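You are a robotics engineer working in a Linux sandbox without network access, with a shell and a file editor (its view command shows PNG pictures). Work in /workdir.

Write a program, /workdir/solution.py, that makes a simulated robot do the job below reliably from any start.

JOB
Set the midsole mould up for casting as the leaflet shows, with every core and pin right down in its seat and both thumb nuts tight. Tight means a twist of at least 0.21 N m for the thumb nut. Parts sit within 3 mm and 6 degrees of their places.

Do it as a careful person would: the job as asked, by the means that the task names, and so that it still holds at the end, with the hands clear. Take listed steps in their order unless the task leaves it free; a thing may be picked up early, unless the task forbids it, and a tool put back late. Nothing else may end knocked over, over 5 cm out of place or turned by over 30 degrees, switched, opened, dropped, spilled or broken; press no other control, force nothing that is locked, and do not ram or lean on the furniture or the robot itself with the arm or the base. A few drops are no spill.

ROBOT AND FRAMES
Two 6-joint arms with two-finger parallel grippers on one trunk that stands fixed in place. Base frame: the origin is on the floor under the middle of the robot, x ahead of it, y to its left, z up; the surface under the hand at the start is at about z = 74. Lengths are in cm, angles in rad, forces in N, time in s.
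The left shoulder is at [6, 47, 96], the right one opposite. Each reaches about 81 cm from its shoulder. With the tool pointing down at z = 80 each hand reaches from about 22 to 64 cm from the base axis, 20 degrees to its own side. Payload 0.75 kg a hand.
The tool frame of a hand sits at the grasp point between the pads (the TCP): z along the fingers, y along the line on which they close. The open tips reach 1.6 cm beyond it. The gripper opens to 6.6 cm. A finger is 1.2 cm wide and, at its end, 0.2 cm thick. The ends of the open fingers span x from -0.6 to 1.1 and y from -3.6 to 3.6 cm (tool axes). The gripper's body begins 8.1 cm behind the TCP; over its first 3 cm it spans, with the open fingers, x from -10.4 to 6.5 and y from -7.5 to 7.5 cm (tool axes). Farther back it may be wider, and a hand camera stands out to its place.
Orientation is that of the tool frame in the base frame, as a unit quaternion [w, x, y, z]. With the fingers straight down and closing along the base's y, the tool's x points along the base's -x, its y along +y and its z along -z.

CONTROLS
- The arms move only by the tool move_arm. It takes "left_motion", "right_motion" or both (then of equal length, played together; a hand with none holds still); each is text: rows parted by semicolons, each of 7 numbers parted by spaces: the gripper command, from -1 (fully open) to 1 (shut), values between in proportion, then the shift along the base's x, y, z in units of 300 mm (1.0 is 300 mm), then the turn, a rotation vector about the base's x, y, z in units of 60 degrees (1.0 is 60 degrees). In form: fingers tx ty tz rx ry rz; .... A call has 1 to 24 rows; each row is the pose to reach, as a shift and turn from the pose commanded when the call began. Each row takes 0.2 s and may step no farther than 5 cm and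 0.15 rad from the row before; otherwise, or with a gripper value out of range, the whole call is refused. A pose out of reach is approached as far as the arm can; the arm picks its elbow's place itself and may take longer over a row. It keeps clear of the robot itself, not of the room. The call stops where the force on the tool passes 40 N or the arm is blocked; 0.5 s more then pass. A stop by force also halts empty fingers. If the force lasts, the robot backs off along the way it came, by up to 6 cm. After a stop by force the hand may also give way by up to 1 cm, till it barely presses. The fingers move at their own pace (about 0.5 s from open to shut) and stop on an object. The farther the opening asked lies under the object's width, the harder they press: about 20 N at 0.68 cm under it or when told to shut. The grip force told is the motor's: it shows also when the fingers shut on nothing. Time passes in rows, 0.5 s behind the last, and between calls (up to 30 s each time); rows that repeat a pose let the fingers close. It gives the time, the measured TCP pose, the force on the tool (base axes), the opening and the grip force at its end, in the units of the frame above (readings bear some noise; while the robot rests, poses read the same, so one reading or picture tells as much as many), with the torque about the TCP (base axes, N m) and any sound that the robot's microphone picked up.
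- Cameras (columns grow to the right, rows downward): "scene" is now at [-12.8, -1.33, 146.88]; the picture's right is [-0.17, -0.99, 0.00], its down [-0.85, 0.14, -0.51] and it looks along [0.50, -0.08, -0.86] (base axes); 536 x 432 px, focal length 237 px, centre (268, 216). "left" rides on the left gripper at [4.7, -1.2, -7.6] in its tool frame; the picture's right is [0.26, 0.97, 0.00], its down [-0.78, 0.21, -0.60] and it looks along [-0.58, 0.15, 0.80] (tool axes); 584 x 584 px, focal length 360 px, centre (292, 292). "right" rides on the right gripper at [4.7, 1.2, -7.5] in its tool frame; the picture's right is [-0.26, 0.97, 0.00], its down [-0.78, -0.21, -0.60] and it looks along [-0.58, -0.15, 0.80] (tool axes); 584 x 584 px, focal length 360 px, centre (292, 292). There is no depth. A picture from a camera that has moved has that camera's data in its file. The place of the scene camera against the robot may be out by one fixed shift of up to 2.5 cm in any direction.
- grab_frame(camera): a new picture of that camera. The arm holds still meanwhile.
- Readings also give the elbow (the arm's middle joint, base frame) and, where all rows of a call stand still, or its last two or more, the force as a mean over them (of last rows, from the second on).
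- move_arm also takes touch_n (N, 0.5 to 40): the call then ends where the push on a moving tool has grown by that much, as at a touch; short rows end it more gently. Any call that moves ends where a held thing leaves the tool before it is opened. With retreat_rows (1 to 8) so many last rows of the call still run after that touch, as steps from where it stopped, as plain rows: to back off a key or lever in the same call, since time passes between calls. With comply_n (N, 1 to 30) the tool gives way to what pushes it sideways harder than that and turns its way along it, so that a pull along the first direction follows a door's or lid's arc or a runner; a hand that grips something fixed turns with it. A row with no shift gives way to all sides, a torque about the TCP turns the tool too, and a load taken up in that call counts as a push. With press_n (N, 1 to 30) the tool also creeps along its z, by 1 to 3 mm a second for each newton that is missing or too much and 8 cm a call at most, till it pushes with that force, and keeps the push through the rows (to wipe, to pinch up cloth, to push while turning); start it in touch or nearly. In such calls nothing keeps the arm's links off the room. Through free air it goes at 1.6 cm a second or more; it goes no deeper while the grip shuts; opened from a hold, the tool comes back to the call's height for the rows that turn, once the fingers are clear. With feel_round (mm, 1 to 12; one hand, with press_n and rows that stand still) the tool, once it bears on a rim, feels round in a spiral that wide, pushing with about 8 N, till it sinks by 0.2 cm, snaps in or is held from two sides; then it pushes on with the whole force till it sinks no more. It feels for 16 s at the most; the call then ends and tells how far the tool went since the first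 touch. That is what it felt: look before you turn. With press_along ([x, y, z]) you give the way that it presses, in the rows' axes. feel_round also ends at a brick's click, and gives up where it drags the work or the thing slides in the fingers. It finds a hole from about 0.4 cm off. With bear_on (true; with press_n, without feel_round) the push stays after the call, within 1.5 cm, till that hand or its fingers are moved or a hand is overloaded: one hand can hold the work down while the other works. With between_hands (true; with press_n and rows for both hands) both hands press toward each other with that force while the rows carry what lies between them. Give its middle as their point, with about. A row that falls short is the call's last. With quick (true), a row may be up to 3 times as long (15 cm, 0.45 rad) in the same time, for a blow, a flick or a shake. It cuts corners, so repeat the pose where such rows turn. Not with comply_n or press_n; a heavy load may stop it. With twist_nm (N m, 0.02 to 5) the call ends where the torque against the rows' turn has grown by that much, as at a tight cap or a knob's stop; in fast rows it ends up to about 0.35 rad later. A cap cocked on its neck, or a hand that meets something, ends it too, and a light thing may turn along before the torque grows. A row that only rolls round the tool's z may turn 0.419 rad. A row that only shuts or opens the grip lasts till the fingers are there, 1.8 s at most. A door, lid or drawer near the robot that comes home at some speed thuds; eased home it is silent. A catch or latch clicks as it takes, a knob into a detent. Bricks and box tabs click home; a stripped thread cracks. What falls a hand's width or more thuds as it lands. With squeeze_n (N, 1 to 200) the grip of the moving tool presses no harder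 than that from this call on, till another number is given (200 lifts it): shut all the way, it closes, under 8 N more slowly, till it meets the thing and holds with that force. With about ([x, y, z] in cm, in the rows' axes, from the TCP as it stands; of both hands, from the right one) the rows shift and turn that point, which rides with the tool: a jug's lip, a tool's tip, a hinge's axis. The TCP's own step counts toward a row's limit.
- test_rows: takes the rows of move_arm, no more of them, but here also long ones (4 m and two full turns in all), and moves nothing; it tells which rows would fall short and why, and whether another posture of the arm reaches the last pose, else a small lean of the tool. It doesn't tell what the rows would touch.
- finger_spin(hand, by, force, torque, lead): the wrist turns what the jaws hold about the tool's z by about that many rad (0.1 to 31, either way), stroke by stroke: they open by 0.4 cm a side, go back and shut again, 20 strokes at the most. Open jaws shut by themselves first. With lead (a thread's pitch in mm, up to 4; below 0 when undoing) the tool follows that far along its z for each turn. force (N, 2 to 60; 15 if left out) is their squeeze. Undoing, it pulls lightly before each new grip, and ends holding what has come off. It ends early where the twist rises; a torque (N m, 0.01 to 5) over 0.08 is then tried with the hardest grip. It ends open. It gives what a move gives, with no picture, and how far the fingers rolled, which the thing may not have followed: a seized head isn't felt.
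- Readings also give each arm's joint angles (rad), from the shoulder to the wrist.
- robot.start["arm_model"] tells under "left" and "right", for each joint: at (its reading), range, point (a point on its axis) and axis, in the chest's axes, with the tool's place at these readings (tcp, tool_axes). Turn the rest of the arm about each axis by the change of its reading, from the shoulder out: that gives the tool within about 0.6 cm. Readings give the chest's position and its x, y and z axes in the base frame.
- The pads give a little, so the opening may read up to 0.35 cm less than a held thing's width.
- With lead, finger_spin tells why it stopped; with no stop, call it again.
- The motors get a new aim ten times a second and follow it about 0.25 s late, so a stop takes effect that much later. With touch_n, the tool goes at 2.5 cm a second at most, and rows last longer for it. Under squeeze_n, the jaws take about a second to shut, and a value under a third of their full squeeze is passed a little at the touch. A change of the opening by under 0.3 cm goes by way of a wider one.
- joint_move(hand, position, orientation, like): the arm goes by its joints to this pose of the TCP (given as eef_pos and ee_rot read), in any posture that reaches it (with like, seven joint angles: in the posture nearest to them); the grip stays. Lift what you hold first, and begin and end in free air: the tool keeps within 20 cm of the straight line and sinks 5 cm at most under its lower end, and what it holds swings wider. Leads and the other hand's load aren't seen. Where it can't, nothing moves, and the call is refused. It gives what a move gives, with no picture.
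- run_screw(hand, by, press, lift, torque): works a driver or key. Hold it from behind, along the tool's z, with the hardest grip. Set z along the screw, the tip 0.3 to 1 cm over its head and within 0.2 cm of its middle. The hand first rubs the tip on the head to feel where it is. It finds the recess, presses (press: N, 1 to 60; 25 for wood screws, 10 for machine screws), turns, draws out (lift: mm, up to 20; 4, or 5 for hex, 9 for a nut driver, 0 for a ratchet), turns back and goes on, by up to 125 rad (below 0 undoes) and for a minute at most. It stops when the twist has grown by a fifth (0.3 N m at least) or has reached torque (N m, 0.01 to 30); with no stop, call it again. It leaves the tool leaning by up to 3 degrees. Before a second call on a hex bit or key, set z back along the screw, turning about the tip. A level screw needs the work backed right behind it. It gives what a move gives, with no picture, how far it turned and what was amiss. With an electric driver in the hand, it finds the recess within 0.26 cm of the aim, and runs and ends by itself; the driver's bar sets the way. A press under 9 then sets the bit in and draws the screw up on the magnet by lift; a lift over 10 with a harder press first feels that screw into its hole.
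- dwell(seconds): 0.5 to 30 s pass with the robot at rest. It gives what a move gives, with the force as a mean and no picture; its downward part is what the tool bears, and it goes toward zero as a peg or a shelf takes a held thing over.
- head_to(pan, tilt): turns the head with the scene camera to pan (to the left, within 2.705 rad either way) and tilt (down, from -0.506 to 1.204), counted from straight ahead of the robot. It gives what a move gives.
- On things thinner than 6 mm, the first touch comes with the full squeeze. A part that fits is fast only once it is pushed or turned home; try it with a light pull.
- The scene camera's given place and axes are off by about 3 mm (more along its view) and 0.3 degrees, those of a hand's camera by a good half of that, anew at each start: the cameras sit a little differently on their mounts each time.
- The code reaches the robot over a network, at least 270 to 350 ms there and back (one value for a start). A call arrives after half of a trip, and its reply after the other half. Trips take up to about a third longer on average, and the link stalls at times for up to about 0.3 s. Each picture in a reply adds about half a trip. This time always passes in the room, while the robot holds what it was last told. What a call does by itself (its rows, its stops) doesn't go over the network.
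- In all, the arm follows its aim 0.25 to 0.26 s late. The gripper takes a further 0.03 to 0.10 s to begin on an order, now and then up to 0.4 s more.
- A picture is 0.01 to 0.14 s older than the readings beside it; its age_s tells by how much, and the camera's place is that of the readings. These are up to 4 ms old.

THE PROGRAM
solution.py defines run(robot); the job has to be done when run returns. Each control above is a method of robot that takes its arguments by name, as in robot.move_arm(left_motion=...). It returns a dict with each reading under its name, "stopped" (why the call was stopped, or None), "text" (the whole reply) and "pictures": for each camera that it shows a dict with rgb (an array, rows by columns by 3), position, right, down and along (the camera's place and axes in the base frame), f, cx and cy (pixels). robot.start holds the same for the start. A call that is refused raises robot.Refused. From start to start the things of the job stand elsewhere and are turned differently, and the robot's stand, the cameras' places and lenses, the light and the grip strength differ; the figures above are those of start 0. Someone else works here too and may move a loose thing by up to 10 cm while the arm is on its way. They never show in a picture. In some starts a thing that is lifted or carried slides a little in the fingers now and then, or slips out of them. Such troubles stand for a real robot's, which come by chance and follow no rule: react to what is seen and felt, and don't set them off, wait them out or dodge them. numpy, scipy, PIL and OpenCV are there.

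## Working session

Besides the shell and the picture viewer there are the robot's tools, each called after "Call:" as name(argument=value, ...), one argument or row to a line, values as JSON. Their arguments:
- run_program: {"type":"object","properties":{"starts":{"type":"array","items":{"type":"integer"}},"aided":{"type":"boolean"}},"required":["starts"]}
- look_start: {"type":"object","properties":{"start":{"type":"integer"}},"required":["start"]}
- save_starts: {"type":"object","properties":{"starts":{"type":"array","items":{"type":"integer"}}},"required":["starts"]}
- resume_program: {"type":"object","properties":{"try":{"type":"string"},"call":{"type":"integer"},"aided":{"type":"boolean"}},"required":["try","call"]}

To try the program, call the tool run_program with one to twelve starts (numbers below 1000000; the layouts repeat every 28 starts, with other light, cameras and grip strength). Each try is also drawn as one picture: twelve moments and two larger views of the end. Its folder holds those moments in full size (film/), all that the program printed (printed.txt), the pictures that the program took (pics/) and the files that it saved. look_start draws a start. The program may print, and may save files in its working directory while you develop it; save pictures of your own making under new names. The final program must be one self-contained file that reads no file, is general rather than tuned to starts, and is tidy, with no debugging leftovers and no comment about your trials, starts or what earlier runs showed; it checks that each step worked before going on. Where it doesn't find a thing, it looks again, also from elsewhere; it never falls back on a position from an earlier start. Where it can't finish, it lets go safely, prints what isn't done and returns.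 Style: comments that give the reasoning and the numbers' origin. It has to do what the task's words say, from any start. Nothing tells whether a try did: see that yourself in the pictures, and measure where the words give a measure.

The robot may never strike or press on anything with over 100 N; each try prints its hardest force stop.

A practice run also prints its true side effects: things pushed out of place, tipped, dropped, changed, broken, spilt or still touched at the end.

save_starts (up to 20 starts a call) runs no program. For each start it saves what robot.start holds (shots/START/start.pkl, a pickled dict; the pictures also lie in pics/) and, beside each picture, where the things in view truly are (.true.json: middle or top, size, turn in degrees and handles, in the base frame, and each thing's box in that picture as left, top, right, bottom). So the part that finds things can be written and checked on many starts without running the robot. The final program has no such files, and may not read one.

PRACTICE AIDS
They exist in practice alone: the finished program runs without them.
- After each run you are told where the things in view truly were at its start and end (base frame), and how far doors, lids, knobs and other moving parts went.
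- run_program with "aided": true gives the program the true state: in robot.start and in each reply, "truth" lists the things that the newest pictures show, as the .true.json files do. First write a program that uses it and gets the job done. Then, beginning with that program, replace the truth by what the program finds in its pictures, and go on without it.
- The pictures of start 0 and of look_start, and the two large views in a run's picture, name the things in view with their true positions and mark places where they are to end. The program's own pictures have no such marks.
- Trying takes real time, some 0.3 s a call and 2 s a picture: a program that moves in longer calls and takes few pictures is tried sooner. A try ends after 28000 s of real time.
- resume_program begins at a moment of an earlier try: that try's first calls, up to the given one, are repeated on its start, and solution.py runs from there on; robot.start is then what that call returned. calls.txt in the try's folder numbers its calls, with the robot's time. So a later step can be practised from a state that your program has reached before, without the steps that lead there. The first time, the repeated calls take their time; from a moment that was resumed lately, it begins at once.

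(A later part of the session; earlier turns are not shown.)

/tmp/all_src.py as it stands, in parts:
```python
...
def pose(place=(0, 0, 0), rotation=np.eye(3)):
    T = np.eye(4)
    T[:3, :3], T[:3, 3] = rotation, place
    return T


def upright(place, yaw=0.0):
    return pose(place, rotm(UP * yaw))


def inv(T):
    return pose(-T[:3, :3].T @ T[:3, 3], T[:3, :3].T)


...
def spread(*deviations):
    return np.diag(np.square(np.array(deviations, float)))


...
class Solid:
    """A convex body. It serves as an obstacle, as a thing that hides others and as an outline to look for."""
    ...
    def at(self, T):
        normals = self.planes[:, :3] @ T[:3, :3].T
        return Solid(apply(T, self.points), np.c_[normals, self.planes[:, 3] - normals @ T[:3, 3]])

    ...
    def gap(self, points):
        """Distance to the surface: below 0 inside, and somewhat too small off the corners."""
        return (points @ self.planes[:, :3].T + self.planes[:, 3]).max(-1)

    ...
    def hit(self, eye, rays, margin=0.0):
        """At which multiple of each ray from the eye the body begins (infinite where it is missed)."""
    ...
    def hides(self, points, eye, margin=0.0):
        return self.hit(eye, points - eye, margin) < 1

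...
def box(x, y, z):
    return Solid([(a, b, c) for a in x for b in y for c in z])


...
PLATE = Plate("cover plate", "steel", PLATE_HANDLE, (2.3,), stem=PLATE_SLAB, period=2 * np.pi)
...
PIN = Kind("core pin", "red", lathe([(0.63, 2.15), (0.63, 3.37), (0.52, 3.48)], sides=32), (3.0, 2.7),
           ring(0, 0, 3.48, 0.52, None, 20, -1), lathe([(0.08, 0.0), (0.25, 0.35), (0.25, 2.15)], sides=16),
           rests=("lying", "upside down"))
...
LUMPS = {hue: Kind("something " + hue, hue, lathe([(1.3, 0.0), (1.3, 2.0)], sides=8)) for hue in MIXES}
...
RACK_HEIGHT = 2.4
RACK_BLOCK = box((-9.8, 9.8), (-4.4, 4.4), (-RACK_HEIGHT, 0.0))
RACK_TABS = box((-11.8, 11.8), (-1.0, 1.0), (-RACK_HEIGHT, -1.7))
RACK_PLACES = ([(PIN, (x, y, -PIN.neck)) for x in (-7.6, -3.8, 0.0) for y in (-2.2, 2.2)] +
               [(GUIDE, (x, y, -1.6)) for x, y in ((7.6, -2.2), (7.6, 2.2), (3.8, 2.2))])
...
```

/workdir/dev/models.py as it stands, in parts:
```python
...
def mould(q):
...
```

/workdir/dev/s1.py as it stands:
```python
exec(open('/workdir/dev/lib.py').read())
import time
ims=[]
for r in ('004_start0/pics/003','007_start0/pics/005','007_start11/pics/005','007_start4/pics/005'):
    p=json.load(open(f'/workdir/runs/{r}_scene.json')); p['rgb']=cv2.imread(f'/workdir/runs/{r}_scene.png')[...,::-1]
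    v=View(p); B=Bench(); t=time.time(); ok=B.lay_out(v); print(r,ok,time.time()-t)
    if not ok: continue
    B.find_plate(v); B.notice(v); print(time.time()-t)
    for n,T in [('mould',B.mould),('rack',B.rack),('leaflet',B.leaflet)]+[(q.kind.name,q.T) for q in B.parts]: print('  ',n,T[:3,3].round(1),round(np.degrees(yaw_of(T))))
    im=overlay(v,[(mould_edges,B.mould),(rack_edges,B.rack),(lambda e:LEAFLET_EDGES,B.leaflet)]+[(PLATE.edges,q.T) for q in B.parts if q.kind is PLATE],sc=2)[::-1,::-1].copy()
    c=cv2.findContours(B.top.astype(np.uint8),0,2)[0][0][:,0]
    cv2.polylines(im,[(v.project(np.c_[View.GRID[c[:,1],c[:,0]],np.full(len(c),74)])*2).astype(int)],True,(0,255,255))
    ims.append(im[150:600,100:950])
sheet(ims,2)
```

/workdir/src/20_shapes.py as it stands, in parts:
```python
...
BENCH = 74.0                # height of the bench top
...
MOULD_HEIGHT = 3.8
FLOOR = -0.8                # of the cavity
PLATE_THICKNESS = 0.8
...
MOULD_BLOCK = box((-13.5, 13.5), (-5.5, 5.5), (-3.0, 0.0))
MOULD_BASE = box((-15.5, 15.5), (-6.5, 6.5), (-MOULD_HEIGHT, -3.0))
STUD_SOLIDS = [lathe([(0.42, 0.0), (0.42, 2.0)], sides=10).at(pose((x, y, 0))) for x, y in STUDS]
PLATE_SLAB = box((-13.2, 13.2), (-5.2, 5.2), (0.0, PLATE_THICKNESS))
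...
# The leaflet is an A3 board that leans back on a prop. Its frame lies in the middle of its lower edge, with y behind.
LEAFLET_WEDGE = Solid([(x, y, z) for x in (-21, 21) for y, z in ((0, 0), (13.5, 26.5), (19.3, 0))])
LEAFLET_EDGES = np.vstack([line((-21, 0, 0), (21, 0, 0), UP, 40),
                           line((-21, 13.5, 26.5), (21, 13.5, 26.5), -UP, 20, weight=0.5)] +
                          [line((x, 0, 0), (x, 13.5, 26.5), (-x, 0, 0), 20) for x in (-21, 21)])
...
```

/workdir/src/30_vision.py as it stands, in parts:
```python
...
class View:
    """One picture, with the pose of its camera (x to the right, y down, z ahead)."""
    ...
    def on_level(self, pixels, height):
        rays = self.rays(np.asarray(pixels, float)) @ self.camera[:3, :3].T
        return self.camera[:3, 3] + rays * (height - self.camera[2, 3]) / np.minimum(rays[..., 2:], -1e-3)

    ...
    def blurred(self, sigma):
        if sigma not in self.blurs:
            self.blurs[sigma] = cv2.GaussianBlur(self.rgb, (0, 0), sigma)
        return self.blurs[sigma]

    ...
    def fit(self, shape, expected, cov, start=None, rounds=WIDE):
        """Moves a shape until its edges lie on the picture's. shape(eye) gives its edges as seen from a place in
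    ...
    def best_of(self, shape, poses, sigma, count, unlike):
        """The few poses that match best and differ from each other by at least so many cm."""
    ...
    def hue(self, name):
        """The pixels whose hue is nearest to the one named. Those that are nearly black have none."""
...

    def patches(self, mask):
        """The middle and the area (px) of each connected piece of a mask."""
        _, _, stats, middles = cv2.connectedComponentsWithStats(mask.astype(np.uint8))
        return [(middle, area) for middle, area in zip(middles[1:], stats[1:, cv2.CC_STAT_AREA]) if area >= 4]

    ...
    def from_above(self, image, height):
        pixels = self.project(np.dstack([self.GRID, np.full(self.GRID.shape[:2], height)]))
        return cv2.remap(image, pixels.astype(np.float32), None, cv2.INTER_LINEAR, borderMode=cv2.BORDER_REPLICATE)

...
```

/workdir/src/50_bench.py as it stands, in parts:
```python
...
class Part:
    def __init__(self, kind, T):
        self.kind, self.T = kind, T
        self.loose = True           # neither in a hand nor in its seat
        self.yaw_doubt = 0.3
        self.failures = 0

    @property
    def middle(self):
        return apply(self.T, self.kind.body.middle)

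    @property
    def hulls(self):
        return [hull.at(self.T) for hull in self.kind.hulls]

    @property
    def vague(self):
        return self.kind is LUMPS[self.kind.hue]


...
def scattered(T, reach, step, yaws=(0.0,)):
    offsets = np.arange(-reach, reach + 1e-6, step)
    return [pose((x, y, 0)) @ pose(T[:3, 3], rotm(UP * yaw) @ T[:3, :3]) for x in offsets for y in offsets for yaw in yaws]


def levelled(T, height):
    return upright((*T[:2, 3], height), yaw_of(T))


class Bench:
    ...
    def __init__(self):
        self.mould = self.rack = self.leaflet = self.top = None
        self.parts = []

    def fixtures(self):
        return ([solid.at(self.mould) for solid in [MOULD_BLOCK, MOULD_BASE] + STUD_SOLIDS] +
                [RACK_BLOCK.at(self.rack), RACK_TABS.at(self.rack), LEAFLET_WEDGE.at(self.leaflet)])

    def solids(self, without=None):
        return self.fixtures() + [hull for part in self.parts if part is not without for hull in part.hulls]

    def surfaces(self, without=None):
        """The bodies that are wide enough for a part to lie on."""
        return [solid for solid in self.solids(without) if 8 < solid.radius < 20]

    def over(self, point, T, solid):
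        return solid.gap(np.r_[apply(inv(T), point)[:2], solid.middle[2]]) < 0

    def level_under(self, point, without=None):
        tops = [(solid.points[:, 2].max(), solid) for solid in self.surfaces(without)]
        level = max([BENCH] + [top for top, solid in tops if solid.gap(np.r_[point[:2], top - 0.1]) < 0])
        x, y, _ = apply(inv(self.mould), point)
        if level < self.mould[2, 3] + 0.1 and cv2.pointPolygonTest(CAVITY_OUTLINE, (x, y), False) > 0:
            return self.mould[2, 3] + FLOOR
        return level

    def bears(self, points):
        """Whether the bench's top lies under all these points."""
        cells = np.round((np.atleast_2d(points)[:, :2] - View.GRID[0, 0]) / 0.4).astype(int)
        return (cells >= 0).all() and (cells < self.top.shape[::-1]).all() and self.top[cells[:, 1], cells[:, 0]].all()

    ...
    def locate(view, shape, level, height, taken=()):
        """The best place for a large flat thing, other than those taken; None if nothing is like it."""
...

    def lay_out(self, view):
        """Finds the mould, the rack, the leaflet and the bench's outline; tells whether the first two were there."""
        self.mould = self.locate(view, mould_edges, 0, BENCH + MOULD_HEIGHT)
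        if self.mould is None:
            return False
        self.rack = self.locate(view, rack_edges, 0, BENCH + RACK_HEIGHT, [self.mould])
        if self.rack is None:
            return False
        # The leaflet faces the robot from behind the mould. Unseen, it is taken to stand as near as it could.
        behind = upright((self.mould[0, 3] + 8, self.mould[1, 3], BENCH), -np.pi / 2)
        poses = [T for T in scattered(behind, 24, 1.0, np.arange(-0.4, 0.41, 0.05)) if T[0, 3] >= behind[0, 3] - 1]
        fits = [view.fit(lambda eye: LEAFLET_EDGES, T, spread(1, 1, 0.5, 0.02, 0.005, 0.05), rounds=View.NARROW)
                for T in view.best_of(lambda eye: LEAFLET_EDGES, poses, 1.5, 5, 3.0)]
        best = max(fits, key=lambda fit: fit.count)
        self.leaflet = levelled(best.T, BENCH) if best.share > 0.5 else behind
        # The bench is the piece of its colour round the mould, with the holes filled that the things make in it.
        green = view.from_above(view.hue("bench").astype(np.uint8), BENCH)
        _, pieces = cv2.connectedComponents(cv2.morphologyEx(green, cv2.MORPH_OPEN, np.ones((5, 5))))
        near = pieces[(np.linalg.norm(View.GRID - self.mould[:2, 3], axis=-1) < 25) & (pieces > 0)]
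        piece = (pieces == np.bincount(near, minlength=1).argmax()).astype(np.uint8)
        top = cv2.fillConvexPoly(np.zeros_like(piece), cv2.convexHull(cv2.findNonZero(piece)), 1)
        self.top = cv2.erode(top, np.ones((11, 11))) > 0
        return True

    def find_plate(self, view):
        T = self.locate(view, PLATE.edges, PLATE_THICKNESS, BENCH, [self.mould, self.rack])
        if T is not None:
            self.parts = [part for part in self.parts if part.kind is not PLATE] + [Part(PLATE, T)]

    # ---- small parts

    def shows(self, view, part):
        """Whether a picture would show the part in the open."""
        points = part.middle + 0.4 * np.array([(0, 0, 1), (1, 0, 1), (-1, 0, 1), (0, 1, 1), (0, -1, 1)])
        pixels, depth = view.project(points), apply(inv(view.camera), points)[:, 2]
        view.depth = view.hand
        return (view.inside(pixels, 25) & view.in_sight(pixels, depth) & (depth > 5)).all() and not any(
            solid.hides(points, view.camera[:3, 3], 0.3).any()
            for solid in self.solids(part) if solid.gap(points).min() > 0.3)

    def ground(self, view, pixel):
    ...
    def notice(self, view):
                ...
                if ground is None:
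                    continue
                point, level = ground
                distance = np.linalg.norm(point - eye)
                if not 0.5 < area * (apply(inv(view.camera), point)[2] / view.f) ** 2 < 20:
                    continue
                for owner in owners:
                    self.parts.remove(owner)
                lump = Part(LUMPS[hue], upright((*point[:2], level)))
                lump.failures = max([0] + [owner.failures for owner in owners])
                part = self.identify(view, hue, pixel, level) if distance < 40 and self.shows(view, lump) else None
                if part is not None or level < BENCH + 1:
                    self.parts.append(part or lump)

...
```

```bash
cd /workdir; python3 - <<'E'
import re
p='src/20_shapes.py'; s=open(p).read()
s=s.replace('''STUD_SOLIDS =''','''# The block again, as a floor and four walls, for what it hides.
MOULD_PIECES = ([box((-13.5, 13.5), (-5.5, 5.5), (-3.0, FLOOR))] +
                [box(x, (-5.5, 5.5), (FLOOR, 0.0)) for x in ((-13.5, -7.9), (7.9, 13.5))] +
                [Solid([(x, y, z) for x, inner in ((-8, heel), (8, toe)) for y in (inner, outer) for z in (FLOOR, 0.0)])
                 for heel, toe, outer in ((2.0, 3.0, 5.5), (-2.3, -3.3, -5.5))])
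STUD_SOLIDS =''')
s=s.replace("(13.5, 26.5), (19.3, 0)","(13.5, 27.5), (19.3, 0)")
open(p,'w').write(s)

p='src/50_bench.py'; s=open(p).read()
s=s.replace('''    def __init__(self, kind, T):
        self.kind, self.T = kind, T
        self.loose = True           # neither in a hand nor in its seat
''','''    def __init__(self, kind, T, vague=False, racked=False):
        self.kind, self.T, self.racked = kind, T, racked
        self.vague = vague          # not yet seen from near by
        self.loose = True           # neither in a hand nor in its seat
''')
s=s.replace('''
    @property
    def vague(self):
        return self.kind is LUMPS[self.kind.hue]
''','')
a=s.index('    def fixtures(self):'); b=s.index('    def surfaces(')
s=s[:a]+'''    def solids(self, without=None, block=(MOULD_BLOCK,)):
        return ([solid.at(self.mould) for solid in [*block, MOULD_BASE, *STUD_SOLIDS]] +
                [RACK_BLOCK.at(self.rack), RACK_TABS.at(self.rack), LEAFLET_WEDGE.at(self.leaflet)] +
                [hull for part in self.parts if part is not without for hull in part.hulls])

    def screens(self, part):
        """What may hide a part. Bodies that it would stand in are left out, but for those with holes for it."""
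        return [solid for solid in self.solids(part, MOULD_PIECES) if solid.radius > 8 or solid.gap(part.middle) > 0.7]

'''+s[b:]
a=s.index('    def over(self'); b=s.index('    def level_under(')
s=s[:a]+s[b:]
a=s.index('    def lay_out(self'); b=s.index('    # ---- small parts')
s=s[:a]+'''    def lay_out(self, view):
        """Finds the mould, the bench's outline, the leaflet and the rack; tells whether mould and rack were there."""
        self.mould = self.locate(view, mould_edges, 0, BENCH + MOULD_HEIGHT)
        if self.mould is None:
            return False
        # The bench is the piece of its colour round the mould, with the holes filled that the things make in it.
        # Its legs are darker.
        green = view.from_above(view.hue("bench").astype(np.uint8), BENCH) > 0
        light = view.from_above(view.blurred(0.9)[..., 1], BENCH)
        near = np.linalg.norm(View.GRID - self.mould[:2, 3], axis=-1) < 25
        if not (green & near).any():
            return False
        green &= light > 0.7 * np.median(light[green & near])
        _, pieces = cv2.connectedComponents(cv2.morphologyEx(green.astype(np.uint8), cv2.MORPH_OPEN, np.ones((7, 7))))
        piece = np.isin(pieces, pieces[near & (pieces > 0)]).astype(np.uint8)
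        top = cv2.fillConvexPoly(np.zeros_like(piece), cv2.convexHull(cv2.findNonZero(piece)), 1)
        self.top = cv2.erode(top, np.ones((7, 7))) > 0
        # The leaflet faces the robot from behind the mould. Unseen, it is taken to stand as near as it could.
        behind = upright((self.mould[0, 3] + 8, self.mould[1, 3], BENCH), -np.pi / 2)
        poses = [T for T in scattered(behind, 24, 1.0, np.arange(-0.4, 0.41, 0.05)) if T[0, 3] >= behind[0, 3] - 1]
        fits = [view.fit(lambda eye: LEAFLET_EDGES, T, spread(1, 1, 0.5, 0.02, 0.005, 0.05), rounds=View.NARROW)
                for T in view.best_of(lambda eye: LEAFLET_EDGES, poses, 1.5, 5, 3.0)]
        best = max(fits, key=lambda fit: fit.count)
        self.leaflet = levelled(best.T, BENCH) if best.share > 0.5 else behind
        return self.find_rack(view)

    def find_rack(self, view):
        """The black rack is told from the black hands by the crowd of red heads at one end of it."""
        height = BENCH + RACK_HEIGHT
        heads = [view.on_level(pixel, height + 0.9) for pixel, _ in view.patches(view.hue("red"), 2)]
        heads = np.array([head for head in heads if self.bears(head) and
                          np.isinf(LEAFLET_WEDGE.at(self.leaflet).hit(view.camera[:3, 3], head - view.camera[:3, 3]))])
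        if len(heads) < 2:
            return False
        close = np.linalg.norm(heads - heads[:, None], axis=-1) < 9.5
        crowd = heads[close[close.sum(1).argmax()]].mean(0)
        among = pose(-np.mean([place for kind, place in RACK_PLACES if kind is PIN], axis=0) * (1, 1, 0))
        fits = []
        for yaw in np.arange(0, 6.28, np.pi / 4):
            poses = scattered(upright((*crowd[:2], height), yaw), 2.0, 0.5, np.arange(-0.4, 0.41, 0.05)) @ among
            fits += [view.fit(rack_edges, T, spread(1, 1, 0.3, 0.005, 0.005, 0.06), rounds=View.NARROW)
                     for T in view.best_of(rack_edges, poses, 1.2, 2, 1.5)]
        best = max(fits, key=lambda fit: fit.count)
        if best.share < 0.35:
            return False
        self.rack = levelled(best.T, height)
        self.parts = [Part(kind, self.rack @ pose(place), racked=True) for kind, place in RACK_PLACES]
        return True

    def move_rack(self, T):
        for part in self.parts:
            if part.racked:
                part.T = T @ inv(self.rack) @ part.T
        self.rack = T

    def find_plate(self, view):
        T = self.locate(view, PLATE.edges, PLATE_THICKNESS, BENCH, [self.mould, self.rack])
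        if T is not None:
            self.parts = [part for part in self.parts if part.kind is not PLATE] + [Part(PLATE, T, vague=True)]

'''+s[b:]
s=s.replace("Part(LUMPS[hue], upright((*point[:2], level)))","Part(LUMPS[hue], upright((*point[:2], level)), vague=True)")
open(p,'w').write(s)
p='src/30_vision.py'; s=open(p).read()
s=s.replace("def patches(self, mask):","def patches(self, mask, least=4):").replace("if area >= 4]","if area >= least]")
open(p,'w').write(s)
E
python3 dev/s1.py | grep -v "pin"
```

```text
004_start0/pics/003 True 6.629406690597534
7.911862850189209
   mould [48.2 -6.1 77.8] -90
   rack [ 49.  -35.7  76.4] -90
   leaflet [63.4 -9.6 74. ] -84
   cover plate [33.8  1.6 74. ] -92
   something brass [42.  21.8 74. ] 0
   something brass [54.4 18.4 74. ] 0
   something brass [ 32.8 -33.4  74. ] 0
   something brass [ 40.8 -30.6  74. ] 0
   something blue [ 32.1 -16.6  74. ] 0
   something green [ 29.7 -25.3  74. ] 0
007_start0/pics/005 True 6.298004388809204
7.810364723205566
   mould [48.3 -6.  77.8] -90
   rack [ 49.  -35.7  76.4] -90
   leaflet [63.4 -9.6 74. ] -84
   cover plate [33.9  1.6 74. ] -92
   something brass [42.  21.9 74. ] 0
   something brass [54.5 18.3 74. ] 0
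   something brass [ 32.9 -33.5  74. ] 0
   something brass [ 40.9 -30.7  74. ] 0
   something blue [ 32.1 -16.6  74. ] 0
   something green [ 29.6 -25.2  74. ] 0
007_start11/pics/005 True 6.933974742889404
8.381084680557251
   mould [58.9 -5.9 77.8] -90
   rack [ 59.7 -35.5  76.4] -90
   leaflet [73.5 -6.1 74. ] -91
   cover plate [44.8 -1.8 74. ] -92
   something brass [51.5 26.5 74. ] 0
   something brass [56.  18.5 74. ] 0
   something brass [ 47.9 -44.3  74. ] 0
   something brass [ 41.8 -34.8  74. ] 0
   something blue [ 46.8 -20.4  74. ] 0
   something green [ 48.5 -34.2  74. ] 0
007_start4/pics/005 True 6.836138963699341
8.388029336929321
   mould [48.5 -6.2 77.8] -90
   rack [ 49.2 -35.9  76.4] -90
   leaflet [ 59.8 -13.2  74. ] -93
   cover plate [33.2  9.2 74. ] 85
   something brass [46.6 16.5 74. ] 0
   something brass [60.3 17.  74. ] 0
   something brass [ 41.  -41.9  74. ] 0
   something blue [ 38.  -23.7  74. ] 0
   something green [ 30.1 -26.7  74. ] 0
```

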